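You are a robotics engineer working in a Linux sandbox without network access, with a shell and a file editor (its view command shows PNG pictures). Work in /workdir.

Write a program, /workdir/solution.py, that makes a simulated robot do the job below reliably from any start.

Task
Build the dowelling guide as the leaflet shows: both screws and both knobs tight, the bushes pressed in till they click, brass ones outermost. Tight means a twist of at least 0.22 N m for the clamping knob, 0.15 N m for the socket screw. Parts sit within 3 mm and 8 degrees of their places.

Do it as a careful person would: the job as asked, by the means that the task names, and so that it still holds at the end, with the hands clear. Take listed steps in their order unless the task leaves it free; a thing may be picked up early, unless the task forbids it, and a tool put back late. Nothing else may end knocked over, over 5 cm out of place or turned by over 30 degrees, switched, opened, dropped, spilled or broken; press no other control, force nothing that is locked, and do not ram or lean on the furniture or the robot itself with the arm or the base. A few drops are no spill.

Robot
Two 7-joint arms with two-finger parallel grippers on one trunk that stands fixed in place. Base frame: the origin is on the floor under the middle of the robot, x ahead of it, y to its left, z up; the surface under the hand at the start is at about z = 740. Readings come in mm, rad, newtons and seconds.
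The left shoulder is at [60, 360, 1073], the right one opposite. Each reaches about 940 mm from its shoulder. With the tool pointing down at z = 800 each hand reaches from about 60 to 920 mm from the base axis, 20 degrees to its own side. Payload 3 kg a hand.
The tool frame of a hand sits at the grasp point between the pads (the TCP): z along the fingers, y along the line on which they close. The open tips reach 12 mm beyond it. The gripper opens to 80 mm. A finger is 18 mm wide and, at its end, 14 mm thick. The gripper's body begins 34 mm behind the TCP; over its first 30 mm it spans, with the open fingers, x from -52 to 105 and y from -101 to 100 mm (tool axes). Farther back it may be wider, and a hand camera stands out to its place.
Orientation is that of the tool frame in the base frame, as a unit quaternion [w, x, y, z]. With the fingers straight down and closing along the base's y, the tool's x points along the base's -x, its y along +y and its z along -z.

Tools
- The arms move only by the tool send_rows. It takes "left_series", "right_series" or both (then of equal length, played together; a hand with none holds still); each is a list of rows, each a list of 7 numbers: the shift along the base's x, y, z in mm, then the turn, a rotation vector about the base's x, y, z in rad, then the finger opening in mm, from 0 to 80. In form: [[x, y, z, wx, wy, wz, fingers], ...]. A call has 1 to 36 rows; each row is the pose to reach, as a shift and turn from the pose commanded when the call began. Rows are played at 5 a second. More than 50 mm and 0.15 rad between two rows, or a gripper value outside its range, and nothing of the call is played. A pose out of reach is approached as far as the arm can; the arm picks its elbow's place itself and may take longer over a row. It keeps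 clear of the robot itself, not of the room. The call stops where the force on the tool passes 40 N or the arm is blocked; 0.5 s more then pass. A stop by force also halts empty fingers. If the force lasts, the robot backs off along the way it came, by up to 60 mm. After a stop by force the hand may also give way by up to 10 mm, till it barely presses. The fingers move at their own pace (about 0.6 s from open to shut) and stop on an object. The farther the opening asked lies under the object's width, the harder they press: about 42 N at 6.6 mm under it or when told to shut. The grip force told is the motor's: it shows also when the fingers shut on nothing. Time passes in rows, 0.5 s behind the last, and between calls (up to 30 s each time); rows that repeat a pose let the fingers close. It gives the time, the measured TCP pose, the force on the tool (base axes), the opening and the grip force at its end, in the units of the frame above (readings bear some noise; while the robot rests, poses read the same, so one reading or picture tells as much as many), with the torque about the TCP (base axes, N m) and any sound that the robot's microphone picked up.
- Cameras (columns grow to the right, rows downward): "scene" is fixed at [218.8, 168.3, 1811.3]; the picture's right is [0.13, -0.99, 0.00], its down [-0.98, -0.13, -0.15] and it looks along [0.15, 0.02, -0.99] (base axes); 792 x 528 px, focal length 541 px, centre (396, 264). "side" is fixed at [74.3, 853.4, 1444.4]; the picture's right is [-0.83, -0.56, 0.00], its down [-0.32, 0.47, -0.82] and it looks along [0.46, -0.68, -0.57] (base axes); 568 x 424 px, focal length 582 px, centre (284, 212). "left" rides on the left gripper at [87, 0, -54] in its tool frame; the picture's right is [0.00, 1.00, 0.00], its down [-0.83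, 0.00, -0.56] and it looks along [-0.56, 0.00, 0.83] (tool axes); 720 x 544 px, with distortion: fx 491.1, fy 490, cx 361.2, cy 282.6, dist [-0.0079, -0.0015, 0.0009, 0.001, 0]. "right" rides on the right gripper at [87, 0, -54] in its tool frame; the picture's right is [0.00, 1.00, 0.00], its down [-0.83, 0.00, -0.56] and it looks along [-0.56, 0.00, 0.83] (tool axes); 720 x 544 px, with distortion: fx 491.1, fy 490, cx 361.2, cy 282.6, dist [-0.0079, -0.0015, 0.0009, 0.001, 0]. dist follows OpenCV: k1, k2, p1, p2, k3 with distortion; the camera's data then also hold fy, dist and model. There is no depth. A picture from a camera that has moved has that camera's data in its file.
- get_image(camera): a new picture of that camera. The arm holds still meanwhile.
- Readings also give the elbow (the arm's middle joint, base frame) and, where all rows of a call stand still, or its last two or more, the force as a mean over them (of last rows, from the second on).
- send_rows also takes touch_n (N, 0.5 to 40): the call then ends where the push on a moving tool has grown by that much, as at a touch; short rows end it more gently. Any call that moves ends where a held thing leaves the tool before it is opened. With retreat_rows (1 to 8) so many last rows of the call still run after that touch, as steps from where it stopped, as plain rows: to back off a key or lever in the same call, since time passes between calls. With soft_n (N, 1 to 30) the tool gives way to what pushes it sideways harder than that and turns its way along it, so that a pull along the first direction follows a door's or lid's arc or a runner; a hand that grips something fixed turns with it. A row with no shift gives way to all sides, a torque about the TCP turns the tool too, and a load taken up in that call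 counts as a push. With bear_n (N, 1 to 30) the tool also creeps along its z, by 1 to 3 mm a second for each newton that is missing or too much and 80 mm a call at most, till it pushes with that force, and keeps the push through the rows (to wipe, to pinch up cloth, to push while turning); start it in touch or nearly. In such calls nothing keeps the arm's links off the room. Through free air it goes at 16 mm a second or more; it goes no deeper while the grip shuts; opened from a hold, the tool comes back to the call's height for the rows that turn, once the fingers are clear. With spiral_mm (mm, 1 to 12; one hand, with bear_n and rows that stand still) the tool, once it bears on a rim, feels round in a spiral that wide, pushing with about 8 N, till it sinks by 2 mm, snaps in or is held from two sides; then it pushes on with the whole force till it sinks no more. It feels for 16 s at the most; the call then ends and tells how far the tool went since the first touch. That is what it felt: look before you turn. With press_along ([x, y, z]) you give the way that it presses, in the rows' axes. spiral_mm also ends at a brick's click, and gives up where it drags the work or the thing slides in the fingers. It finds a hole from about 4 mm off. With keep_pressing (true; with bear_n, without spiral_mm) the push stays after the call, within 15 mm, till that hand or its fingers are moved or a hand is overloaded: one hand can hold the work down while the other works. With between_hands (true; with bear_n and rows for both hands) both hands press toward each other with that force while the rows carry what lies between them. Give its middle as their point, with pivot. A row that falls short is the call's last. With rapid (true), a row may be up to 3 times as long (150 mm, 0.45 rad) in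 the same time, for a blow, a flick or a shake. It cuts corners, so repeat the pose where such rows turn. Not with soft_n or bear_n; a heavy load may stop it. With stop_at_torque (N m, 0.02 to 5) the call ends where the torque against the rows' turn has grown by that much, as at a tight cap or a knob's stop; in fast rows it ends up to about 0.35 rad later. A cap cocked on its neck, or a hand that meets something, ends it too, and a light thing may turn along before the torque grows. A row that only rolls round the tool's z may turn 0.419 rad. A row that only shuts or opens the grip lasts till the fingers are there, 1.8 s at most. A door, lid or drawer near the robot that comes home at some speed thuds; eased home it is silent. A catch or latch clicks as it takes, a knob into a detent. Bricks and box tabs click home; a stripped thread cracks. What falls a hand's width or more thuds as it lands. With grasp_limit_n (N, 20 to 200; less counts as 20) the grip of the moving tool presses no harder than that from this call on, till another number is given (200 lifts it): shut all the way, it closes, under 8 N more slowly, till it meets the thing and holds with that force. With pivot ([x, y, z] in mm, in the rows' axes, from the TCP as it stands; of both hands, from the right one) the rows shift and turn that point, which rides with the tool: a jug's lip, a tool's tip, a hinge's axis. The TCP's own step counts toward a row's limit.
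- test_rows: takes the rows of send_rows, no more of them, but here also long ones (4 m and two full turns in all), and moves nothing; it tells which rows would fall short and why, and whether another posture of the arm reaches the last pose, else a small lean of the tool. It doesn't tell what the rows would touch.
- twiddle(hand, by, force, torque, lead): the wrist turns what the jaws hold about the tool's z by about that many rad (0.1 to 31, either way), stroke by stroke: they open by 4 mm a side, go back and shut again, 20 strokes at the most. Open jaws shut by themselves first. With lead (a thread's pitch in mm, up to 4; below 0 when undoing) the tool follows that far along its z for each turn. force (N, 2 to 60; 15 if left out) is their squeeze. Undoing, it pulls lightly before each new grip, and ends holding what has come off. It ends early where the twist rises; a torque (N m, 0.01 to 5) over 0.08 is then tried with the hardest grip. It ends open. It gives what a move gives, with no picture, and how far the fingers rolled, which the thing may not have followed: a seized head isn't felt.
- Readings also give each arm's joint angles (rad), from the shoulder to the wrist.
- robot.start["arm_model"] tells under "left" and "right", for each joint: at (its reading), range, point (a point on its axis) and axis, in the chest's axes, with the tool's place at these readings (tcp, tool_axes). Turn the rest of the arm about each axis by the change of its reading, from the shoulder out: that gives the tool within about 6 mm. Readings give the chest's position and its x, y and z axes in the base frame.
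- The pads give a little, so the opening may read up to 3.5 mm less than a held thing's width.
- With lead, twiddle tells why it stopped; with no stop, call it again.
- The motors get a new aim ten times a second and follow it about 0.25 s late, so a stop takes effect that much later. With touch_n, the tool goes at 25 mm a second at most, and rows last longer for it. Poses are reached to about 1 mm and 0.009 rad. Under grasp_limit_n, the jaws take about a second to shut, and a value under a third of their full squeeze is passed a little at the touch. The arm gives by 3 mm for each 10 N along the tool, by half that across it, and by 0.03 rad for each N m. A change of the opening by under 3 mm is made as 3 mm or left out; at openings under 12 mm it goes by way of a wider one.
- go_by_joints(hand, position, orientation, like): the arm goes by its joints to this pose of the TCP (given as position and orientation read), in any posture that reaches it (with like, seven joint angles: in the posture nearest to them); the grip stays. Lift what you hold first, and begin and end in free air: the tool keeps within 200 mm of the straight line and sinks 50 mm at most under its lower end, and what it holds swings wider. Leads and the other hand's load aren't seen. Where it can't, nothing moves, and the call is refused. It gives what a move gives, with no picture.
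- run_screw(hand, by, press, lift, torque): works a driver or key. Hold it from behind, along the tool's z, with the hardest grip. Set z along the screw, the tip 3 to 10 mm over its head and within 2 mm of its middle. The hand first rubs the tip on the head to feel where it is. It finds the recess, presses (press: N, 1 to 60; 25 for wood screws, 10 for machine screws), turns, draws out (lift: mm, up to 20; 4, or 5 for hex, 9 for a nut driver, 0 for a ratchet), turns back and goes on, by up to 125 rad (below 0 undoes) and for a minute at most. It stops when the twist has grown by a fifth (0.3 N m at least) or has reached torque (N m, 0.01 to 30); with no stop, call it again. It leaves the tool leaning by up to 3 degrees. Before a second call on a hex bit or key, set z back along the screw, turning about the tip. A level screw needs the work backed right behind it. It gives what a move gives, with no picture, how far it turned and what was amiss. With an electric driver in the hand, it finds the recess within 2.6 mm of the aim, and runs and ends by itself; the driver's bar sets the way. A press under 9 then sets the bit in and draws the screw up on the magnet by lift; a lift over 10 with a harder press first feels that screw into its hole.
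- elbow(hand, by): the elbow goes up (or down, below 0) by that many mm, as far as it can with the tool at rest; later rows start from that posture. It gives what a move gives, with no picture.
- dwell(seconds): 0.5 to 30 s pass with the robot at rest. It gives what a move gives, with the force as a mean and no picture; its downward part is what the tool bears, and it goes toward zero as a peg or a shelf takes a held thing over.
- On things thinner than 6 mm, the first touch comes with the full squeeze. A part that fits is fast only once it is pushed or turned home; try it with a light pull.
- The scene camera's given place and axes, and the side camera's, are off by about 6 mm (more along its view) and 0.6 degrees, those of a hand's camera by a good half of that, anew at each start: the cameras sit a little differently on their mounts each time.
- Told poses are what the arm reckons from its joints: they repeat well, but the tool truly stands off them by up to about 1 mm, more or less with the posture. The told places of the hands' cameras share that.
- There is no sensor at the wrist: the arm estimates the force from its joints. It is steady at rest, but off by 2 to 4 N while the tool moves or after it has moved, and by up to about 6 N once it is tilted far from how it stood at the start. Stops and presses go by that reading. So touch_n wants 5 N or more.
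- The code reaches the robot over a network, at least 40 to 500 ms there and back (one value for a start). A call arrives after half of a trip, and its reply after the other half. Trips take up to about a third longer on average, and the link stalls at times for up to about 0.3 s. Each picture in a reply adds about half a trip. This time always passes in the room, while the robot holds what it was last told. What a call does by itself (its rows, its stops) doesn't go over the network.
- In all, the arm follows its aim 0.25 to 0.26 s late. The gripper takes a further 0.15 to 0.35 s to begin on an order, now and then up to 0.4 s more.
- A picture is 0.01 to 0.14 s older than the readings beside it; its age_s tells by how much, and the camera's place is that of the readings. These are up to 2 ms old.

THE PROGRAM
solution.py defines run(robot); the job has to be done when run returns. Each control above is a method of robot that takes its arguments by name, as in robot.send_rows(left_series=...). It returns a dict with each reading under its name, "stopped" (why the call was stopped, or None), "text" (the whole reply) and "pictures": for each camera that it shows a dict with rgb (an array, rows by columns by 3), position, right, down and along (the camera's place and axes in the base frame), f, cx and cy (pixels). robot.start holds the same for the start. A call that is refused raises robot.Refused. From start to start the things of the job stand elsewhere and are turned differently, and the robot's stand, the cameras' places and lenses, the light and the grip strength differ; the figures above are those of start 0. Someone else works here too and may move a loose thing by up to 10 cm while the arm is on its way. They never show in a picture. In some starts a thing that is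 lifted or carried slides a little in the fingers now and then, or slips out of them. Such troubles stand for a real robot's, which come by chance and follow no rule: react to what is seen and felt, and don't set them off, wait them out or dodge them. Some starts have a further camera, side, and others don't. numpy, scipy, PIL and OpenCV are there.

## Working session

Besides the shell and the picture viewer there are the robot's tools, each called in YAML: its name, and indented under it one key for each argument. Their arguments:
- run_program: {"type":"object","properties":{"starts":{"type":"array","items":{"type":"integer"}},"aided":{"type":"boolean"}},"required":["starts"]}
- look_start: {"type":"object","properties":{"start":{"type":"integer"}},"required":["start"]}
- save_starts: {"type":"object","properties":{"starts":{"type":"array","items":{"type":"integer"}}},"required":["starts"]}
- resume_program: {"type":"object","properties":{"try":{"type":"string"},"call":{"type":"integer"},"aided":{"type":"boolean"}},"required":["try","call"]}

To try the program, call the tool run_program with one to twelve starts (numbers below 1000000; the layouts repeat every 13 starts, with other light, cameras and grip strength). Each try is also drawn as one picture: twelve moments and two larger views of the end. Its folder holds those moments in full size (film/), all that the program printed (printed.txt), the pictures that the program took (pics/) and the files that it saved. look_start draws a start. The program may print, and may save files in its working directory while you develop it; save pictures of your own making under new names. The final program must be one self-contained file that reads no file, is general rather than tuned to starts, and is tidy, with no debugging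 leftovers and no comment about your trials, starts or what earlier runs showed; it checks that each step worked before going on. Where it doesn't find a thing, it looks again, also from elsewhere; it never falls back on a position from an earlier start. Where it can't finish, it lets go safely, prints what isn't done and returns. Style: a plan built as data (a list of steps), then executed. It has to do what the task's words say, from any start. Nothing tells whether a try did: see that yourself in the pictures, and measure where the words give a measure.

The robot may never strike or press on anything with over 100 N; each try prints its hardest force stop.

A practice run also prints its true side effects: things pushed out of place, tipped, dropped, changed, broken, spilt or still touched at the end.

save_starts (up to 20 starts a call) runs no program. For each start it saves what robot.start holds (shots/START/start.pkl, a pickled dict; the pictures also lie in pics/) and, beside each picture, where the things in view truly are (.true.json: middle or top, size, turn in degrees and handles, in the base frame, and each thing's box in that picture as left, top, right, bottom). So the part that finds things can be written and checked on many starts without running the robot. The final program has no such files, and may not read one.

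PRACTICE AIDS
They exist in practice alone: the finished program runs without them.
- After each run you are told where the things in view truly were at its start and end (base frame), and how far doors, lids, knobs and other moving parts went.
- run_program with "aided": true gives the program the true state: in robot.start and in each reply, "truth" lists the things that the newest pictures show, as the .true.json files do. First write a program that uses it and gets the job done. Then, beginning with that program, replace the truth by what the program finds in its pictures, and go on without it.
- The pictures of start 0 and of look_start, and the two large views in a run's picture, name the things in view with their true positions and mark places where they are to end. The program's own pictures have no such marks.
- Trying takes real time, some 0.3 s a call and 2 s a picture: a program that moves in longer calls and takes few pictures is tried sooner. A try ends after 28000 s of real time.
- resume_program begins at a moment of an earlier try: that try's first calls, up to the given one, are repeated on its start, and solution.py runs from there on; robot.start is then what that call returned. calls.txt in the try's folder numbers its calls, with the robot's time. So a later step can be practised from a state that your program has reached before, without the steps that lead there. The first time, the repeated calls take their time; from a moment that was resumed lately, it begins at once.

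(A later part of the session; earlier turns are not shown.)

```bash
cd /workdir; cat src/b_view.py src/c_shape.py src/g_find.py
```

```text
# ---------------------------------------------------------------- pictures

CAMERA = Pose((87, 0, -54), np.column_stack([Y, (-0.8272, 0, -0.5619), (-0.5619, 0, 0.8272)]))   # in the tool frame


def box_corners(x, y, z):
    return np.array([(a, b, c) for a in x for b in y for c in z], float)


def sampled(image, pixels):
    grid = np.asarray(pixels, np.float32).reshape(len(pixels), -1, 2)
    found = cv2.remap(image, grid[..., 0], grid[..., 1], cv2.INTER_LINEAR, borderMode=cv2.BORDER_REPLICATE)
    return found.reshape(*pixels.shape[:-1], *image.shape[2:]).astype(np.float32)


class View:
    """A hand camera's picture. The hand's bias and its camera's mount (shift and rotation in the camera's
    axes) correct the told place; its white is the colour that the work board has in this camera."""

    def __init__(self, picture, hand):
        self.rgb, self.opening, self.white = np.asarray(picture["rgb"]), hand.width, hand.white
        self.height, self.width = self.rgb.shape[:2]
        self.focal = np.array([picture["f"], picture.get("fy", picture["f"])], float)
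        self.centre = np.array([picture["cx"], picture["cy"]], float)
        self.dist = np.array(picture.get("dist", np.zeros(5)), float)
        u, _, vt = np.linalg.svd(np.column_stack([picture[k] for k in ("right", "down", "along")]))
        self.told = Pose(picture["position"] + hand.bias, u @ vt)
        self.tool = self.told @ CAMERA.inv()
        self.remount(hand.mount)
        coarse = np.log(cv2.blur(self.rgb[..., 1], (8, 8))[::16, ::16] + np.float32(6))
        self.light = np.maximum(ndimage.percentile_filter(coarse, 75, 11), np.percentile(coarse, 75) - 0.4)

    def remount(self, mount):
        self.mount = np.array(mount, float)
        self.pose = self.told @ Pose(mount[:3], rot(mount[3:]))
        self.fingers = np.zeros((self.height, self.width), np.uint8)
        for side in (1, -1):
            inner = side * (self.opening / 2 - 0.5)
            corners = np.vstack([box_corners((-11, 11), (inner, inner + side * 18), (13,)),
                                 box_corners((-13, 14), (inner, inner + side * 36), (-30,))])
            cv2.fillConvexPoly(self.fingers, cv2.convexHull(self.project(self.tool(corners)).astype(np.int32)), 1)

    def depth(self, points):
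        return (np.asarray(points, float) - self.pose.p) @ self.pose.axis

    def project(self, points):
        local = (np.asarray(points, float) - self.pose.p) @ self.pose.R
        x, y = (local[..., k] / np.maximum(local[..., 2], 1.0) for k in (0, 1))
        k1, k2, p1, p2, k3 = self.dist
        r2 = np.minimum(x * x + y * y, 2.0)
        radial = 1 + r2 * (k1 + r2 * (k2 + r2 * k3))
        bent = np.stack([x * radial + 2 * p1 * x * y + p2 * (r2 + 2 * x * x),
                         y * radial + 2 * p2 * x * y + p1 * (r2 + 2 * y * y)], -1)
        return bent * self.focal + self.centre

    def rays(self, pixels):
        flat = (np.asarray(pixels, float).reshape(-1, 1, 2) - self.centre) / self.focal
        flat = cv2.undistortPoints(flat, np.eye(3), self.dist).reshape(-1, 2)
        return unit(np.column_stack([flat, np.ones(len(flat))]) @ self.pose.R.T)

    def on_level(self, pixels, z):
        """Where the pixels' rays meet the level z."""
        rays = self.rays(pixels)
        return self.pose.p + rays * ((z - self.pose.p[2]) / rays[:, 2:])

    def sees(self, points, margin=4):
        """Which points lie in the picture and not behind a finger."""
        pixels = self.project(points)
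        inside = ((pixels >= margin) & (pixels < (self.width - margin, self.height - margin))).all(-1)
        column, row = (np.clip(pixels[..., k], 0, size - 1).astype(int) for k, size in enumerate((self.width, self.height)))
        between = np.abs((points - self.tool.p) @ self.tool.R[:, 1]) < self.opening / 2 - 0.5
        return inside & (between | (self.fingers[row, column] == 0))

    def colours(self, pixels):
        return sampled(self.rgb, pixels)

    def tints(self, points):
        """At these points, as logarithms: redness and yellowness against the board's, brightness against that around."""
        pixels = self.project(points)
        red, green, blue = np.moveaxis(np.log(self.colours(pixels) + 6), -1, 0)
        return np.stack([red - green - self.white[0], green - blue - self.white[1], green - sampled(self.light, pixels / 16)], -1)

    def edges_near(self, pixels, normals, reach):
        """Along each normal: the offset (px) and the contrast of the clearest edge, nearer ones preferred."""
        steps = np.arange(-reach - 2, reach + 2.1, 0.5)
        along = normals[:, ::-1] * (1, -1)
        line = pixels[:, None] + normals[:, None] * steps[:, None]
        profile = sum((self.colours(line + k * along[:, None]) / 255) ** 1.5 for k in (-1.2, 0, 1.2)) / 3
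        profile = (profile[:, :-2] + profile[:, 1:-1] + profile[:, 2:]) / 3
        slope = np.linalg.norm(profile[:, 4:] - profile[:, :-4], axis=2)
        level = np.log(profile + 0.04)
        contrast = np.linalg.norm(level[:, 5:-1] - level[:, 1:-5], axis=2)
        contrast *= (slope[:, 1:-1] >= slope[:, :-2]) & (slope[:, 1:-1] > slope[:, 2:])
        steps = steps[4:-4]
        merit = np.sqrt(contrast) * np.exp(-0.5 * (steps / (0.8 * reach)) ** 2)
        rows, best = np.arange(len(pixels)), merit.argmax(1)
        before, top, after = (slope[rows, best + k] for k in range(3))
        fine = 0.25 * (before - after) / np.minimum(before - 2 * top + after, -1e-6)
        return steps[best] + np.clip(fine, -0.25, 0.25), contrast[rows, best]


class EdgeMap:
    """How clear an edge of each direction is round a point of a view, smeared by about 2 mm."""
    DIRECTIONS = 8

    def __init__(self, view, centre, radius):
        scale = view.focal[0] / view.depth(centre)
        self.size = 2 * int(1.5 * radius * scale) + 1
        self.corner = np.round(view.project(centre)) - self.size // 2
        pixels = lattice(np.arange(self.size), np.arange(self.size))[..., ::-1] + self.corner
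        level = cv2.GaussianBlur(np.log((view.colours(pixels) / 255) ** 1.5 + 0.04), (0, 0), 0.8)
        dx, dy = (cv2.Sobel(level, cv2.CV_32F, *order, scale=0.3) for order in ((1, 0), (0, 1)))
        turns = np.arange(self.DIRECTIONS) * np.pi / self.DIRECTIONS
        across = [np.linalg.norm(float(np.cos(a)) * dx + float(np.sin(a)) * dy, axis=2) for a in turns]
        smear = np.ones((2 * round(0.7 * scale) + 1,) * 2)
        layers = [np.clip((across[k] - 1.5 * across[k - self.DIRECTIONS // 2]) / 0.3, 0, 1) for k in range(len(turns))]
        self.clarity = np.ravel([cv2.GaussianBlur(cv2.dilate(layer, smear), (0, 0), 0.7 * scale) for layer in layers])

    def total(self, pixels, normals, shifts):
        """The sum over the edge points, for each shift (px) of them all."""
        direction = np.round(np.arctan2(normals[:, 1], normals[:, 0]) * self.DIRECTIONS / np.pi) % self.DIRECTIONS
        first = (direction * self.size ** 2 + np.round(pixels - self.corner) @ (1, self.size)).astype(int)
        return self.clarity.take(first[:, None] + (np.round(shifts) @ (1, self.size)).astype(int), mode="clip").sum(0)


# ---------------------------------------------------------------- shapes

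def circle(radius, x=0.0, y=0.0, lobes=0.0):
    a = np.linspace(0, 2 * np.pi, 72, endpoint=False)
    radius = radius + lobes * np.cos(6 * a)
    return np.column_stack([x + radius * np.cos(a), y + radius * np.sin(a)])


def oblong(length, width, x=0.0, y=0.0):
    return np.array([[1, 1], [-1, 1], [-1, -1], [1, -1]]) * (length / 2, width / 2) + (x, y)


def rounded(length, width, radius):
    return np.repeat(oblong(length - 2 * radius, width - 2 * radius), 18, 0) + circle(radius)


class Prism:
    """An outline (counter-clockwise) with holes, drawn out from level low to level high, its rims rounded."""
    CELL = 0.25

    def __init__(self, outline, low, high, holes=(), rounding=0.0):
        self.outline, self.low, self.high, self.holes, self.rounding = outline, low, high, holes, rounding
        self.corner = outline.min(0) - 1
        self.mask = np.zeros(np.ceil((outline.max(0) + 1 - self.corner) / self.CELL).astype(int)[::-1], np.uint8)
        for value, ring in [(1, outline)] + [(0, hole) for hole in holes]:
            cv2.fillPoly(self.mask, [np.round((ring - self.corner) / self.CELL).astype(np.int32)], value)

    def placed(self, pose):
        """The same prism at an upright pose."""
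        outline, *holes = (ring @ pose.R[:2, :2].T + pose.p[:2] for ring in (self.outline, *self.holes))
        return Prism(outline, self.low + pose.p[2], self.high + pose.p[2], holes, self.rounding)

    def contains(self, points):
        inside = (points[..., 2] > self.low) & (points[..., 2] < self.high)
        cell = np.round((points[inside][:, :2] - self.corner) / self.CELL).astype(int)
        ix, iy = (np.clip(cell[:, k], 0, self.mask.shape[1 - k] - 1) for k in (0, 1))
        inside[inside] = self.mask[iy, ix] > 0
        return inside

    def rims(self, spacing):
        """Points on the upper and lower rims: place, tangent, the normals of the two faces that meet there,
        the rounding, and whether the rim is a hole's."""
        for ring, is_hole in [(self.outline, False)] + [(hole[::-1], True) for hole in self.holes]:
            closed = np.vstack([ring, ring[:1]])
            run = np.r_[0, np.cumsum(np.linalg.norm(np.diff(closed, axis=0), axis=1))]
            count = max(16, int(run[-1] / spacing))
            at = (np.arange(count) + 0.5) * run[-1] / count
            xy = np.column_stack([np.interp(at, run, closed[:, k]) for k in (0, 1)])
            tangent = np.pad(unit(np.diff(closed, axis=0))[np.searchsorted(run, at) - 1], ((0, 0), (0, 1)))
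            for level, up in ((self.high, 1), (self.low, -1)):
                yield (np.column_stack([xy, np.full(count, level)]), tangent, np.cross(tangent, Z),
                       np.tile(up * Z, (count, 1)), np.full(count, self.rounding), np.full(count, is_hole))

    def uprights(self, eye, spacing):
        """Points on the upright lines that show from eye: outlines against the background, and corners."""
        sides = np.roll(self.outline, -1, 0) - self.outline
        offset = eye[:2] - self.outline
        facing = sides[:, 1] * offset[:, 0] - sides[:, 0] * offset[:, 1] > 0
        before = np.roll(facing, 1)
        corners = self.outline[facing | before if len(sides) == 4 else facing != before]
        height = self.high - self.low - 2 * self.rounding
        count = max(1, int(height / spacing))
        levels = self.low + self.rounding + (np.arange(count) + 0.5) * height / count
        return np.column_stack([np.repeat(corners, count, 0), np.tile(levels, len(corners))])

    def skin(self, spacing):
        """Points all over the surface, the holes left closed."""
        ring = np.vstack([rim[0] for rim in self.rims(spacing) if not rim[5][0] and rim[3][0, 2] > 0])[:, :2]
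        face = lattice(*(np.arange(a, b, spacing) for a, b in zip(self.outline.min(0), self.outline.max(0))))
        filled = Prism(self.outline, -1, 1).contains(np.pad(face, ((0, 0), (0, 0), (0, 1))))
        levels = np.linspace(self.low, self.high, 2 + int((self.high - self.low) / spacing))
        layers = [(ring, level) for level in levels] + [(face[filled], self.low), (face[filled], self.high)]
        return np.vstack([np.column_stack([xy, np.full(len(xy), level)]) for xy, level in layers])


class Shape:
    """A solid made of prisms, which can tell the edges that show from a viewpoint."""
    MARCH = np.array([0.8, 1.3, 2, 3, 4, 5.5, 7, 9, 11, 13.5, 16, 19, 22, 26, 30, 35, 41, 48, 56, 65, 75, 86])

    def __init__(self, spacing, *prisms):
        self.prisms, self.spacing = prisms, spacing
        rims = [np.concatenate(column) for column in zip(*(rim for prism in prisms for rim in prism.rims(spacing)))]
        point, _, side, cap = rims[:4]
        covered = self.contains(point - 0.4 * side + 0.4 * cap)
        flush = self.contains(point + 0.4 * side - 0.4 * cap) | covered & ~self.contains(point + 0.4 * side + 0.4 * cap)
        rims[4] = rims[4] * ~covered
        self.rims = [column[~flush] for column in rims]
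        self.skin = np.vstack([prism.skin(1.4) for prism in prisms]).astype(np.float32)
        self.sample = np.random.default_rng(0).permutation(self.skin)[:400].astype(float)
        self.middle = self.skin[:, 2].max() / 2 * Z
        self.radius = float(np.linalg.norm(self.skin - self.middle, axis=1).max())

    def contains(self, points):
        return np.any([prism.contains(points) for prism in self.prisms], axis=0)

    def hides(self, points, eye):
        return self.contains(points[:, None] + unit(eye - points)[:, None] * self.MARCH[:, None]).any(1)

    def screens(self, points, eye):
        """Like hides, for points of other things."""
        sight = unit(eye - points)
        nearest = ((self.middle - points) * sight).sum(1)
        close = np.linalg.norm(points + nearest[:, None] * sight - self.middle, axis=1) < self.radius
        runs = nearest[close, None] + np.arange(-self.radius, self.radius, 1.8)
        close[close] = (self.contains(points[close, None] + sight[close, None] * runs[..., None]) & (runs > 1.5)).any(1)
        return close

    def edges(self, eye):
        """Points on the edges that show from eye, and their tangents."""
        point, tangent, side, cap, rounding, hole = self.rims
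        sight = unit(eye - point)
        cap_shows, side_shows = (sight * cap).sum(1) > 0.05, (sight * side).sum(1) > 0.05
        crease = cap_shows & side_shows
        keep = (cap_shows | side_shows & ~hole) & ~(crease & (rounding > 2))
        keep[keep] = ~self.hides((point + 0.3 * side + 0.3 * cap)[keep], eye)
        grazed = unit(np.cross(tangent, sight))
        grazed *= np.sign((grazed * (side + cap)).sum(1, keepdims=True))
        point = point + rounding[:, None] * (np.where(crease[:, None], unit(side + cap), grazed) - side - cap)
        upright = np.vstack([prism.uprights(eye, self.spacing) for prism in self.prisms])
        aside = 0.45 * unit(np.cross(eye - upright, Z))
        upright = upright[~(self.hides(upright + aside, eye) & self.hides(upright - aside, eye))]
        return np.vstack([point[keep], upright]), np.vstack([tangent[keep], np.tile(Z, (len(upright), 1))])


# ---------------------------------------------------------------- finding things

SURE, LIKELY, DOUBTFUL = 0.8, 0.65, 0.3     # merits: to find a thing, to see a known one again, to look closer


def merit(kind, pose, views, others):
    """How well edges and colour bear out that the thing is there: about 1 if it is."""
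    points, matches = pose(kind.shape.sample), []
    for view in views:
        showing = ~kind.shape.hides(kind.shape.sample, pose.inv()(view.pose.p)) & shown(points, view, others)
        if showing.any():
            matches.extend(kind.paint.match(view.tints(points[showing])))
    return agreement(kind.shape, pose, views, others) / kind.clarity * min(1, sum(matches) / (0.35 * len(matches) + 1))


def facing(views, point, most=4):
    """Some of the views that show the point, from directions as different as can be."""
    left = sorted((view for view in views if view.sees(point[None], 20)[0]), key=lambda view: view.depth(point))
    chosen = left[:1]
    while len(chosen) < min(most, len(left)):
        chosen.append(max(left, key=lambda view: min(angle(view.pose.p - point, other.pose.p - point) for other in chosen)))
    return chosen


def attitudes(kind, tilt, yaw):
    """The ways that a thing may be turned at this tilt. A long one is known to lie at about the yaw."""
    step = min(15.0, 230 / kind.shape.radius)
    if kind.shape.radius > 40:
        yaws, spins = [yaw + flip + off for flip in (0, 180) for off in np.arange(-5, 5.1, step)], [0]
    else:
        yaws = np.linspace(0, 360, 1 + int(360 / step * np.sin(np.radians(tilt))), endpoint=False)
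        spins = np.arange(0, kind.period, step) if kind.period else [0]
    return [turn(Z, yaw) @ turn(Y, tilt) @ turn(Z, spin) for yaw in yaws for spin in spins]


def likeliest(finds):
    return max(finds, key=lambda find: find[0], default=(0.0, None))


def settle(kind, pose, views, ground, others):
    """Fit a thing to the views, flat on the ground if that does about as well. Tells the merit and the pose."""
    lean = 12 if kind.tumbles else 2 if kind.grips else 0.01
    pose = fit(kind.shape, pose, views, (3, 3, 2 if kind.grips else 0.01, lean, lean, 10), (6, 4, 3, 2), others)
    worth = merit(kind, pose, views, others)
    if kind.grips and min(pose.tilt, 180 - pose.tilt) < 12 and worth > DOUBTFUL:
        flat = pose.turned(swing(pose.axis, Z * np.sign(pose.axis[2])), pose(kind.shape.middle))
        drop = ground.gap(flat(kind.shape.sample), 1)
        if abs(drop) < 5:
            flat = fit(kind.shape, flat.shifted(-drop * Z), views, (2, 2, 0.01, 0.01, 0.01, 5), (5, 3, 2), others)
            if (flat_worth := merit(kind, flat, views, others)) > worth - 0.07:
                return flat_worth + 0.02, flat
    return worth, pose


def search(kind, place, yaw, tilts, views, ground, others):
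    """The best pose, and its merit, for a thing whose spot lies within about 10 mm of the place."""
    shape = kind.shape
    views = facing(views, place)
    if len(views) < 2:
        return 0.0, None
    around = ground.at(place + np.pad(lattice(*[np.linspace(-25, 25, 7)] * 2), ((0, 0), (0, 0), (0, 1))))
    levels = np.arange(around.min(), around.max() + 1.6, 3)[:12] if kind.grips else [np.median(around)]
    if kind is KEY:
        levels = np.r_[levels, TABLE + 14]
    shifts = lattice(np.arange(-10, 11, 2), np.arange(-10, 11, 2), np.subtract(levels, levels[0])).reshape(-1, 3)
    anchor = kind.landmark
    maps, guesses = [EdgeMap(view, place, shape.radius + np.linalg.norm(anchor - shape.middle) + 20) for view in views], []
    for R in (R for tilt in tilts for R in attitudes(kind, tilt, yaw)):
        pose = Pose((*(place - R @ anchor)[:2], levels[0] - (shape.sample @ R[2]).min()), R)
        total, count = np.zeros(len(shifts)), 10
        for view, edges in zip(views, maps):
            _, pixels, normals = outline(shape, pose, view)
            total += edges.total(pixels, normals, view.project(pose(anchor) + shifts) - view.project(pose(anchor)))
            count += len(pixels)
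        guesses.append((total.max() / count, pose.shifted(shifts[total.argmax()])))
    return likeliest(settle(kind, pose, views, ground, others) for _, pose in sorted(guesses, key=lambda guess: -guess[0])[:3])


def peaks(share, weight, width, length, most):
    """Where a map (cells of 2 mm) shows a patch of this size: how clearly, the cell, and the patch's yaw."""
    border = 4 + 0.1 * width
    ticks = np.arange(-int(np.hypot(width, length) / 4 + border), int(np.hypot(width, length) / 4 + border) + 1) * 2.0
    yaws, responses = np.arange(0, 180, max(4, 400 // length) if length > width else 180), []
    for yaw in yaws:
        x, y = np.moveaxis(np.abs(lattice(ticks, ticks) @ turn(Z, yaw)[:2, :2]), -1, 0)
        outside = np.maximum(x - width / 2, y - length / 2) if length > width else np.hypot(x, y) - width / 2
        core, ring = outside <= 0, (outside > 2) * (outside <= 2 + border) * np.where(x < width / 2, length / width, 1)
        responses.append(cv2.filter2D(share.astype(np.float32), -1, core / core.sum() - ring / ring.sum()))
    best, found = np.max(responses, 0) * weight, []
    while len(found) < most and best.max() > 0.08:
        cell = np.unravel_index(best.argmax(), best.shape)
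        found.append((best[cell], cell, yaws[np.argmax([response[cell] for response in responses])]))
        cv2.circle(best, cell[::-1], int(4 + length / 5), 0, -1)
    return found


class Survey:
    """Brings the world up to date from pairs of views that cover the work place."""

    def __init__(self, world, centre, pairs):
        self.world, self.centre, self.views = world, centre, [view for pair in pairs for view in pair]
        self.plan = Relief.ground_plan(2)
        clouds = [stereo(*pair) for pair in pairs]
        self.scan, points = consensus(clouds), np.vstack(clouds)
        self.sheets = leaning_sheets(points[np.abs(Relief(self.scan).at(points, 0) - points[:, 2]) < 12])

    def run(self):
        """Keep what is still there, and search for the rest. Tells the doubtful finds, likeliest first."""
        world = self.world
        world.clutter = self.sheets
        for thing in list(world.things):
            if not thing.seated and not self.shows(thing):
                world.lose(thing)
        for kind in world.missing():
            self.find(kind, False)
        doubts = [doubt for kind in world.missing() for doubt in self.find(kind, True)]
        self.mark_clutter()
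        return [Thing(kind, pose) for _, kind, pose in sorted(doubts, key=lambda doubt: -doubt[0])]

    def shows(self, thing):
        """Whether a thing is where it was, or as good as."""
        kind, views, others = self.world.looks(thing.kind), facing(self.views, thing.middle), self.world.beside(thing)
        if not views or merit(kind, thing.pose, views, others) > SURE:
            return bool(views)
        worth, pose = settle(kind, thing.pose, views, self.world.ground(), others)
        if worth > (SURE if kind.grips else LIKELY):
            self.world.update(thing, pose)
        return thing.pose is pose

    def mark_clutter(self):
        """Clutter is what the scan shows beyond the known things and the fringes that stereo gives them."""
        self.world.clutter = self.sheets
        known = self.world.relief().heights
        blobs = ndimage.label(self.scan > cv2.dilate(known, disc(6)) + 9)[0]
        real = np.unique(blobs[self.scan > cv2.dilate(known, disc(24)) + 9])
        self.world.clutter = np.maximum(self.sheets, self.scan * np.isin(blobs, real))

    def painted(self, paint, surface, where):
        """For these cells of the surface: the share of the views that show the colour there."""
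        points, total, count = np.dstack([self.plan, surface])[where], np.zeros(where.sum()), np.full(where.sum(), 0.3)
        for view in self.views:
            seen = np.flatnonzero(view.sees(points))
            for part in np.array_split(seen, 1 + len(seen) // 30000) if len(seen) else ():
                total[part] += paint.match(view.tints(points[part]))
            count[seen] += 1
        share = np.zeros(where.shape)
        share[where] = total / count
        return share

    def hints(self, kind, spot, ground, thorough):
        """Places and yaws where the thing may be: patches of its colour, and bumps that nothing explains."""
        floor, tops = ground.at(self.plan), self.world.relief().at(self.plan, 3)
        off = np.abs(self.plan - self.centre[:2])
        near = (off < (340, 420)).all(-1) & (self.sheets[::2, ::2] <= TABLE)
        weight = near * (tops < floor + 8) * np.where((off < (240, 280)).all(-1), 1, 0.6)
        bumps = np.clip((self.scan[::2, ::2] - tops - 3) / 10, 0, 1)
        share = self.painted(kind.paint, floor + spot.height, near)
        found = peaks(share * (bumps if spot.bump else 1), weight, spot.width, spot.length, kind.count + 3)
        if thorough and kind.tumbles:
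            found[1:1] = peaks(bumps * (0.3 + share), weight, 1.3 * kind.shape.radius, 1.3 * kind.shape.radius, 3)
        places = [(self.centre, 0)] * (kind is BOARD)
        for _, cell, yaw in found:
            if all(np.linalg.norm(self.plan[cell] - place[:2]) > 7 for place, _ in places):
                places.append((np.r_[self.plan[cell], floor[cell] + spot.height], yaw))
        return places

    def find(self, kind, thorough):
        """Add the things of a kind that are clearly seen. Tells the doubtful finds with their merits."""
        world, ground, looks, doubts = self.world, self.world.ground(), self.world.looks(kind), []
        for place, yaw in (hint for spot in looks.spots for hint in self.hints(looks, spot, ground, thorough)):
            worth, pose = search(looks, place, yaw, kind.all_tilts if thorough else kind.tilts, self.views, ground, world.beside())
            if worth > SURE and world.vacant(kind, pose):
                world.add(kind, pose)
            elif worth > DOUBTFUL:
                doubts.append((worth, kind, pose))
            if kind not in world.missing():
                return []
        return doubts
```

```bash
cd /workdir; cat dev.py scratch/mk.sh scratch/ed.py scratch/f.sh scratch/tr.sh scratch/sh.py scratch/v2.py; ls runs | tail -20; ls
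```

```text
#!/bin/bash
# usage: mk.sh ['python line']   (development build)
cd /workdir; cat src/*.py scratch/dev.py > solution.py; echo -e "$1" >> solution.py; python3 -m py_compile solution.py
def sub(p,*pairs):
    p='/workdir/'+p; s=open(p).read()
    for a,b in pairs:
        if isinstance(a,tuple):
            i=s.index(a[0]); j=s.index(a[1],i) if a[1] else len(s); s=s[:i]+b+s[j:]
        else:
            assert s.count(a)==1,(p,a,s.count(a)); s=s.replace(a,b)
    open(p,'w').write(s)
#!/bin/bash
sed -E "s/\[\"stopped in row ([0-9]+) \([a-z]+ hand\): the force on the tool changed by as much.*/TOUCH row \1/; s/ send / /; s/ moved \[0\. 0\. 0\.\]//; s/ +cpu 0\.[0-9]$//; s/\{'touch_n': ([0-9]+)\}/t\1/; s/'stop_at_torque'/sat/; s/ \((left|right) hand\): the torque grew.*/ TORQUE/; s/; the commanded pose.*//; s/socket screw/screw/; s/\{'bear_n': 10, 'spiral.*-1\]\}/SPIRAL/" | cut -c1-${1:-190}
#!/bin/bash
# usage: tr.sh run from to [width]   (trace between two call numbers, condensed)
awk -v a=$2 -v b=$3 '/^   #/{n=substr($1,2)+0} n>=a && n<=b' /workdir/runs/$1*/trace.txt | sed -E "s/\[\"stopped in row ([0-9]+) \([a-z]+ hand\): the force on the tool changed by as much.*/TOUCH row \1/; s/ moved \[0\. 0\. 0\.\]//; s/ +cpu 0\.[0-9]$//; s/\{'touch_n': ([0-9]+)\}/t\1/; s/ send / /; s/socket screw/screw/" | cut -c1-${4:-200}
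# usage: sh.py run:pic[:kind] ...  overlay of the held (or named) thing as known when the picture was taken
exec(open('/workdir/scratch/v2.py').read())
ims=[]; LL={}
for arg in sys.argv[1:]:
    run,k,*kind=arg.split(':'); L=LL.setdefault(run,None) or load(run); LL[run]=L; l=L[int(k)]; v=mkview(l)
    if kind and kind[0]=='all':
        im=v.rgb.copy()
        for n,p,R,s,h in l['world']:
            for q in outline(KN[n].shape,Pose(p,R),v)[1]: cv2.circle(im,(int(round(q[0]*16)),int(round(q[1]*16))),10,(0,255,0),-1,cv2.LINE_AA,4)
        ims.append(im); continue
    c=[(n,Pose(p,R)) for n,p,R,s,h in l['world'] if (kind[0] in n if kind else h)]
    n,pose=min(c,key=lambda c:np.linalg.norm(c[1].p-v.tool.p))
    mid=pose(KN[n].shape.middle); r=int(1.5*KN[n].shape.radius*v.focal[0]/v.depth(mid)); q=v.project(mid).astype(int)
    pad=np.pad(v.rgb,((r,r),(r,r),(0,0))); q=np.clip(q,0,(v.width,v.height)); S=400/(2*r)
    im=cv2.resize(pad[q[1]:q[1]+2*r,q[0]:q[0]+2*r],(400,400),interpolation=cv2.INTER_CUBIC)
    im=(255*(im/255.)**0.7).astype(np.uint8)
    for u in (outline(KN[n].shape,pose,v)[1]-q+r+0.5)*S-0.5: cv2.circle(im,(int(round(u[0]*16)),int(round(u[1]*16))),14,(0,255,0),-1,cv2.LINE_AA,4)
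    cv2.putText(im,arg[-12:],(4,14),0,0.5,(255,0,0)); ims.append(im)
save('o',ims,cols=2 if ims[0].shape[0]>400 else min(4,len(ims)))
import sys,glob,time,pickle; sys.path.insert(0,'/workdir/scratch')
from lv import sheet
import cv2; cv2.setNumThreads(1)
for f in sorted(glob.glob('/workdir/src/[a-z]_*.py')): exec(compile(open(f).read(),f,'exec'))
from types import SimpleNamespace as NS
np.set_printoptions(suppress=True,linewidth=200,precision=2)
KN={k.name:k for k in KINDS}
NAMES={'work board':'board','base':'guide base','stand':'stand','washer rest':'rest','guide plate':'blue','stop bar':'stop bar','hex key':'hex key','knob':'knob','socket screw':'socket screw','washer':'wide washer','brass bush':'brass','steel bush':'steel','spacer':'spacer'}
def draw(v,shape,pose,s=3,pad=15,size=None,others=()):
    P,uv,_=outline(shape,pose,v,others)
    if len(P)<2: return np.zeros((10,10,3),np.uint8)
    lo=np.maximum(uv.min(0).astype(int)-pad,0); hi=np.minimum(uv.max(0).astype(int)+pad,(v.width,v.height))
    if (hi<=lo+2).any(): return np.zeros((10,10,3),np.uint8)
    if size: s=size/max(hi-lo)
    im=cv2.resize(v.rgb[lo[1]:hi[1],lo[0]:hi[0]],None,fx=s,fy=s,interpolation=cv2.INTER_CUBIC)
    for q in ((uv-lo+0.5)*s-0.5): cv2.circle(im,(int(round(q[0]*16)),int(round(q[1]*16))),10,(0,255,0),-1,cv2.LINE_AA,4)
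    return im
def rundir(run): return (glob.glob(f'/workdir/runs/{run}') or glob.glob(f'/workdir/runs/{run}*'))[0]
def load(run):
    f=open(rundir(run)+'/log.pkl','rb'); L=[]
    while True:
        try: L.append(pickle.load(f))
        except Exception: return L
def mkview(l,cal=None):
    pic=dict(l['pic']); pic['rgb']=cv2.imdecode(pic.pop('png'),1); m,b,w=cal or l['cal']
    v=View(pic,NS(width=l['st'][l['cam']+'_grip_width'],mount=m,bias=b,white=w)); v.cam=l['cam']; v.tag=l['tag']; return v
def mkworld(dump,clutter=None):
    w=World(); w.things=[Thing(KN[n],Pose(p,R),s) for n,p,R,s,h in dump]
    if clutter is not None: w.clutter=clutter.astype(np.float32)
    return w
def truths(L):
    T={}
    for l in L:
        for t in l['truth'] or []: T[(t['name'],tuple(np.round(np.array(t['centre'])/8)))]=t
    return list(T.values())
def err(th,T):
    c=[t for t in T if NAMES[th.kind.name] in t['name']]
    if not c: return ''
    t=min(c,key=lambda t:np.linalg.norm(t['centre']-th.middle)); return f"err{(th.middle-t['centre']).round(1)} yaw {t['yaw']} tilt {t['tilt']}"
def say(th,T=()): return f"{th.kind.name:13s} {th.middle.round(1)} yaw {th.pose.yaw:.1f} tilt {th.pose.tilt:.1f} {err(th,T)}"
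def mkcell(run,k):
    S=pickle.load(open(f'{rundir(run)}/state{k}.pkl','rb')); st=pickle.load(open('/workdir/shots/0/start.pkl','rb'))
    cell=Cell(NS(start=st)); cell.world=mkworld(S['world'],S['clutter']); cell.centre=S['centre']; return cell
def save(name,ims,cols=4,size=None):
    h=max(i.shape[0] for i in ims); w=max(i.shape[1] for i in ims); rows=-(-len(ims)//cols)
    out=np.zeros((rows*h,cols*w,3),np.uint8)
    for k,i in enumerate(ims): out[k//cols*h:k//cols*h+i.shape[0],k%cols*w:k%cols*w+i.shape[1]]=i
    if size: out=cv2.resize(out,None,fx=size/out.shape[1],fy=size/out.shape[1],interpolation=cv2.INTER_AREA)
    cv2.imwrite(f'/workdir/scratch/{name}.png',out[...,::-1])
def relimg(h):
    im=cv2.applyColorMap(np.clip((h-740)*3,0,255).astype(np.uint8),cv2.COLORMAP_TURBO)[...,::-1]
    return im[100:800,100:1200][::-1,::-1]
def pairsof(run,k):
    L=load(run); V=[mkview(l) for l in L if l['tag']=='photograph'][16*k:16*k+16]
    return L,list(zip(V[::2],V[1::2]))
023_start35
023_start37
023_start38
024_start0
025_start0
025_start2
025_start3
025_start5
025_start7
025_start8
026_start39
026_start41
026_start42
026_start43
026_start44
026_start46
026_start47
026_start48
026_start50
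026_start51
__pycache__
pics
runs
scratch
shots
solution.py
src
start0cat: dev.py: No such file or directory
```

```bash
cd /workdir; cat scratch/dev.py; ls runs/026_start39; cat runs/026_start39/printed.txt | tail -30 | cut -c1-220
```

```text
# ---- development helpers
import pickle, time, traceback, builtins
np.set_printoptions(suppress=True, linewidth=200, precision=1)
cv2.setNumThreads(1)
_F=open('trace.txt','w')
def note(*a):
    builtins.print(*a,file=_F); _F.flush()
class Enough(BaseException): pass
TROUBLES=5; LIMIT=2400; _NT=[0]
def print(*a):
    builtins.print(*a); note('PRINT',*a)
    _NT[0]+=1
    if _NT[0]>=TROUBLES: raise Enough()
NAMES={'work board':'board','base':'guide base','stand':'stand','washer rest':'rest','guide plate':'blue','stop bar':'stop bar','hex key':'hex key','knob':'knob','socket screw':'socket screw','washer':'wide washer','brass bush':'brass','steel bush':'steel','spacer':'spacer'}
class Spy:
    def __init__(s, robot):
        s.t0=time.time(); s.r=robot; s.start=robot.start; s.Refused=robot.Refused; s.st=dict(robot.start); s.truth=robot.start.get('truth'); s.n=0; s.cell=None; s.tag=''; s.pics=open('log.pkl','wb'); s.np=0
    def __getattr__(s,name):
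        f=getattr(s.r,name)
        def g(**kw):
            if time.time()-s.t0>LIMIT: raise Enough()
            r=f(**kw); s.n+=1
            if r.get('truth') is not None: s.truth=r['truth']
            if name=='get_image':
                pic=dict(r['pictures'][kw['camera']]); pic['png']=cv2.imencode('.jpg',pic.pop('rgb'),[1,97,cv2.IMWRITE_JPEG_SAMPLING_FACTOR,cv2.IMWRITE_JPEG_SAMPLING_FACTOR_444])[1]
                h=s.cell.hands[kw['camera']=='right']
                fr=[x.name for x in traceback.extract_stack()[-4:-3]]
                pickle.dump(dict(n=s.n,tag=fr[0],cam=kw['camera'],pic=pic,truth=r.get('truth'),cal=(h.mount,h.bias,h.white),world=dump(s.cell),st={k:v for k,v in s.st.items() if k not in('pictures','text','truth','arm_model')}),s.pics); s.pics.flush()
                note(f'   #{s.n} pic {s.np} {kw["camera"]} {fr[0]}'); s.np+=1
                return r
            if name=='test_rows':
                if 'fall short' in r['text']: note(f"   #{s.n} test",r['text'][:200])
                return r
            extra=[l[:260] for l in r['text'].split('\n') if not l.startswith(('t:','left_','right_','chest','stops so far','left joints','right joints'))]
            s.st.update(r)
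            hs=[kw['hand']] if 'hand' in kw else [h for h in('left','right') if h+'_series' in kw] or ['left','right']
            o={k:(round(v,2) if isinstance(v,float) else v) for k,v in kw.items() if not k.endswith('_series') and k not in('hand','position','orientation','like') and v!=200}
            for h in hs[:1]:
                note(f"   #{s.n} {r['t']} {name[:4]} {h[0]} {len(kw.get(h+'_series',[]))} {o or ''} p{r[h+'_position']} F{r[h+'_force']} T{r[h+'_torque'][2]} w{r[h+'_grip_width']}",extra or '')
            return r
        return g
    def err(s,th):
        c=[t for t in s.truth or [] if NAMES[th.kind.name] in t['name']]
        if not c: return ''
        t=min(c,key=lambda t:np.linalg.norm(t['centre']-th.middle)); return f"err{th.middle-t['centre']} yaw {t['yaw']} tilt {t['tilt']}"
def dump(cell):
    return [(t.kind.name,t.pose.p,t.pose.R,t.seated,[h.name for h in cell.hands if h.load is t]) for t in cell.world.things]
def say(th): return f"{th.kind.name} {th.middle} yaw {th.pose.yaw:.1f} tilt {th.pose.tilt:.1f} {SPY.err(th)}"
_merit=merit; MERITS=[]
def merit(*a):
    m=_merit(*a); MERITS.append(round(float(m),2)); return m
def _wrap(name,tell):
    f=getattr(Cell,name)
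    def g(self,*a,**k):
        t=time.process_time(); n=len(MERITS); pre=a[0].middle if a and isinstance(a[0],Thing) else None
        try: r=f(self,*a,**k)
        except Trouble: note(name,'RAISED',MERITS[n:][-6:]); raise
        note(name,tell(self,r,*a),'' if pre is None else f'moved {a[0].middle-pre}',MERITS[n:][-6:] or '',f'cpu {time.process_time()-t:.1f}'); return r
    setattr(Cell,name,g)
def _mv(m): return f"cost {m.cost:.1f} {m.hand.name} p{m.tool.p} lean {180-m.tool.tilt:.0f} yaw {m.hand.yaw(m.tool):.0f} held{m.held.p} psi {180-m.held.tilt:.0f} w {m.width} o {m.opening}" if m.tool else 'NONE'
_wrap('refit',lambda c,r,th,*a:f'{r} {say(th)}')
_wrap('inspect',lambda c,r,th,*a:f'{r} {say(th)}')
_wrap('refit_load',lambda c,r,h,*v:f'{say(h.load)} grasp {h.grasp(h.load.shape.middle)} rot {angle(h.grasp.axis,-Z):.1f}')
_wrap('plan_pick',lambda c,r,*a:_mv(r))
_wrap('plan_put',lambda c,r,*a:_mv(r))
_wrap('hand_over',lambda c,r,g,t:_mv(t))
_wrap('set_aside',lambda c,r,*a:'')
_wrap('calibrate',lambda c,r:[(h.mount[:3],np.degrees(h.mount[3:]),h.bias,h.white.round(2).tolist()) for h in c.hands])
_wrap('survey',lambda c,r,*a:'\n      '.join(['']+[say(t) for t in c.world.things]))
_tl=thread_left
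def thread_left(cell,hand,seat):
    n=len(MERITS)
    try: r=_tl(cell,hand,seat)
    except Trouble: note('thread_left RAISED',MERITS[n:][-6:]); raise
    note(f'thread_left {r:.2f}',say(occupant(cell,seat)),MERITS[n:][-4:]); return r
def save_state(cell,done):
    pickle.dump(dict(done=done,n=SPY.n,world=dump(cell),clutter=cell.world.clutter[::1].astype(np.float16),centre=cell.centre,surveys=cell.surveys,key=getattr(cell,'key_seat',None) and cell.key_seat.yaw,
        hands=[(h.mount,h.bias,h.white,h.opening,h.load_width,None if h.load is None else (h.grasp.p,h.grasp.R)) for h in cell.hands]),open(f'state{done}.pkl','wb'))
def load_state(cell,path):
    S=pickle.load(open(path,'rb')); KN={k.name:k for k in KINDS}
    cell.world.clutter=S['clutter'].astype(np.float32); cell.centre=S['centre']; cell.surveys=S['surveys']; cell.key_seat=Seat(KEY,STAND,(0,65,2),20,lean=3,yaw=S['key'])
    for h,(h.mount,h.bias,h.white,h.opening,h.load_width,g) in zip(cell.hands,S['hands']): h.grasp=g and Pose(*g)
    for n,p,R,seated,held in S['world']:
        cell.world.things.append(Thing(KN[n],Pose(p,R),seated))
        for h in cell.hands:
            if h.name in held: h.load=cell.world.things[-1]
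    SPY.n=S['n']; return S['done']
RESUME=None; UNTIL=99; SKIP=()
_attempt=attempt; _run=run
def run(robot):
    global SPY,attempt
    T0=time.time(); SPY=Spy(robot); first=0
    if RESUME:
        SPY.start=dict(robot.start); SPY.start.update(robot.dwell(seconds=0.5)); SPY.start.setdefault('arm_model',{'left':{'point':[[60,360,0]]},'right':{'point':[[60,-360,0]]}}); SPY.st.update(SPY.start)
    init=Cell.__init__
    def init2(self,r):
        nonlocal first
        init(self,r); SPY.cell=self
        if RESUME: first=load_state(self,RESUME); SPY.n+=1
    Cell.__init__=init2; count=[0]
    def attempt(cell,title,*a):
        k=count[0]; count[0]+=1
        if k<first or k>=UNTIL or k in SKIP: return True
        note(f'STEP {k} {title} call {SPY.n} t {SPY.st["t"]} real {time.time()-T0:.0f}')
        if k: save_state(cell,k)
        r=_attempt(cell,title,*a)
        if k+1==UNTIL: save_state(cell,k+1)
        return r
    try: _run(SPY)
    except Enough: note('ENOUGH')
    except Exception: builtins.print(traceback.format_exc()[-1500:]); note(traceback.format_exc())
    builtins.print(f'last step {count[0]-1 if count[0]<len(PLAN) else min(UNTIL,len(PLAN))} calls {SPY.n} sim {SPY.st["t"]} real {time.time()-T0:.0f} cpu {time.process_time():.0f}')
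calls.txt
film
film.png
log.pkl
pics
printed.txt
solution.py
state1.pkl
state10.pkl
state11.pkl
state12.pkl
state13.pkl
state14.pkl
state15.pkl
state16.pkl
state17.pkl
state2.pkl
state3.pkl
state4.pkl
state5.pkl
state6.pkl
state7.pkl
state8.pkl
state9.pkl
trace.txt
solution.py:1856: RuntimeWarning: divide by zero encountered in divide
  shares = np.minimum(np.arange(1, count + 2) / count, 1)
tighten a knob: send_rows was refused: row 1 steps farther than a row can; nothing moved
tighten a knob: go_by_joints was refused: it found no way there; nothing moved
tighten a knob: go_by_joints was refused: it found no way there; nothing moved
tighten a knob: go_by_joints was refused: it found no way there; nothing moved
tighten a knob: go_by_joints was refused: it found no way there; nothing moved
last step 17 calls 668 sim 1240.0 real 2379 cpu 156
```

```bash
cd /workdir; for s in 39 41 42 44 47 48 50 51; do echo "== $s"; grep -v "^   " runs/026_start$s/printed.txt | cut -c1-170 | tail -22; done | head -150
```

```text
== 39
solution.py:1856: RuntimeWarning: divide by zero encountered in divide
  shares = np.minimum(np.arange(1, count + 2) / count, 1)
tighten a knob: send_rows was refused: row 1 steps farther than a row can; nothing moved
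tighten a knob: go_by_joints was refused: it found no way there; nothing moved
tighten a knob: go_by_joints was refused: it found no way there; nothing moved
tighten a knob: go_by_joints was refused: it found no way there; nothing moved
tighten a knob: go_by_joints was refused: it found no way there; nothing moved
last step 17 calls 668 sim 1240.0 real 2379 cpu 156
== 41
put a washer on its stud: the washer does not sit in the fingers as it should
put a washer on its stud: there is no room to lay the washer down
put a washer on its stud: there is no room to lay the washer down
put a washer on its stud: there is no room to lay the washer down
put a washer on its stud: there is no room to lay the washer down
last step 12 calls 414 sim 768.0 real 1094 cpu 96
== 42
find the base and the parts: the left camera's views of the plate do not agree
lay the stop bar in the recess: the stop bar does not sit in its place
lay the stop bar in the recess: the stop bar does not sit in its place
set a socket screw in the bar: the socket screw slipped out of the right hand
solution.py:1856: RuntimeWarning: divide by zero encountered in divide
  shares = np.minimum(np.arange(1, count + 2) / count, 1)
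tighten a knob: send_rows was refused: row 1 steps farther than a row can; nothing moved
last step 15 calls 842 sim 1561.4 real 1869 cpu 147
== 44
solution.py:1856: RuntimeWarning: divide by zero encountered in divide
  shares = np.minimum(np.arange(1, count + 2) / count, 1)
tighten a knob: send_rows was refused: row 1 steps farther than a row can; nothing moved
tighten a knob: the left hand did not get to its place: stopped in row 7 (left hand): the force on the tool passed its limit at 51 N (the readings are from after the stop
tighten a knob: the left hand did not get to its place: stopped in row 7 (left hand): the force on the tool passed its limit at 44 N (the readings are from after the stop
tighten a knob: the left hand did not get to its place: stopped in row 4 (left hand): the force on the tool passed its limit at 40 N (the readings are from after the stop
tighten a knob: the left hand did not get to its place: stopped in row 5 (left hand): the force on the tool passed its limit at 50 N (the readings are from after the stop
last step 15 calls 708 sim 1402.0 real 3008 cpu 283
== 47
tighten a knob: send_rows was refused: row 1 steps farther than a row can; nothing moved
tighten a knob: the left hand did not get to its place: it stays off its aim
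tighten a knob: the left hand did not get to its place: stopped in row 10 (left hand): the held thing left the tool; the commanded pose is now the measured one
last step 15 calls 1178 sim 2199.9 real 4000 cpu 522
== 48
tighten a knob: send_rows was refused: row 1 steps farther than a row can; nothing moved
tighten a knob: the left hand did not get to its place: it stays off its aim
tighten a knob: the left hand did not get to its place: it stays off its aim
tighten a knob: the left hand did not get to its place: it stays off its aim
tighten a knob: the left hand did not get to its place: it stays off its aim
last step 15 calls 712 sim 1432.4 real 3144 cpu 191
== 50
lay the stop bar in the recess: the stop bar does not sit in its place
lay the stop bar in the recess: the stop bar does not sit in its place
put a washer on its stud: the washer does not sit in the fingers as it should
put a washer on its stud: there is no room to lay the washer down
put a washer on its stud: there is no room to lay the washer down
last step 12 calls 549 sim 984.3 real 1322 cpu 90
== 51
put a spacer on its stud: the spacer slipped out of the right hand
solution.py:1856: RuntimeWarning: divide by zero encountered in divide
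  shares = np.minimum(np.arange(1, count + 2) / count, 1)
tighten a knob: send_rows was refused: row 1 steps farther than a row can; nothing moved
tighten a knob: the right hand did not get to its place: stopped in row 12 (right hand): the force on the tool passed its limit at 43 N (the readings are from after the s
tighten a knob: go_by_joints was refused: it found no way there; nothing moved
tighten a knob: go_by_joints was refused: it found no way there; nothing moved
last step 15 calls 574 sim 1146.7 real 1858 cpu 155
```

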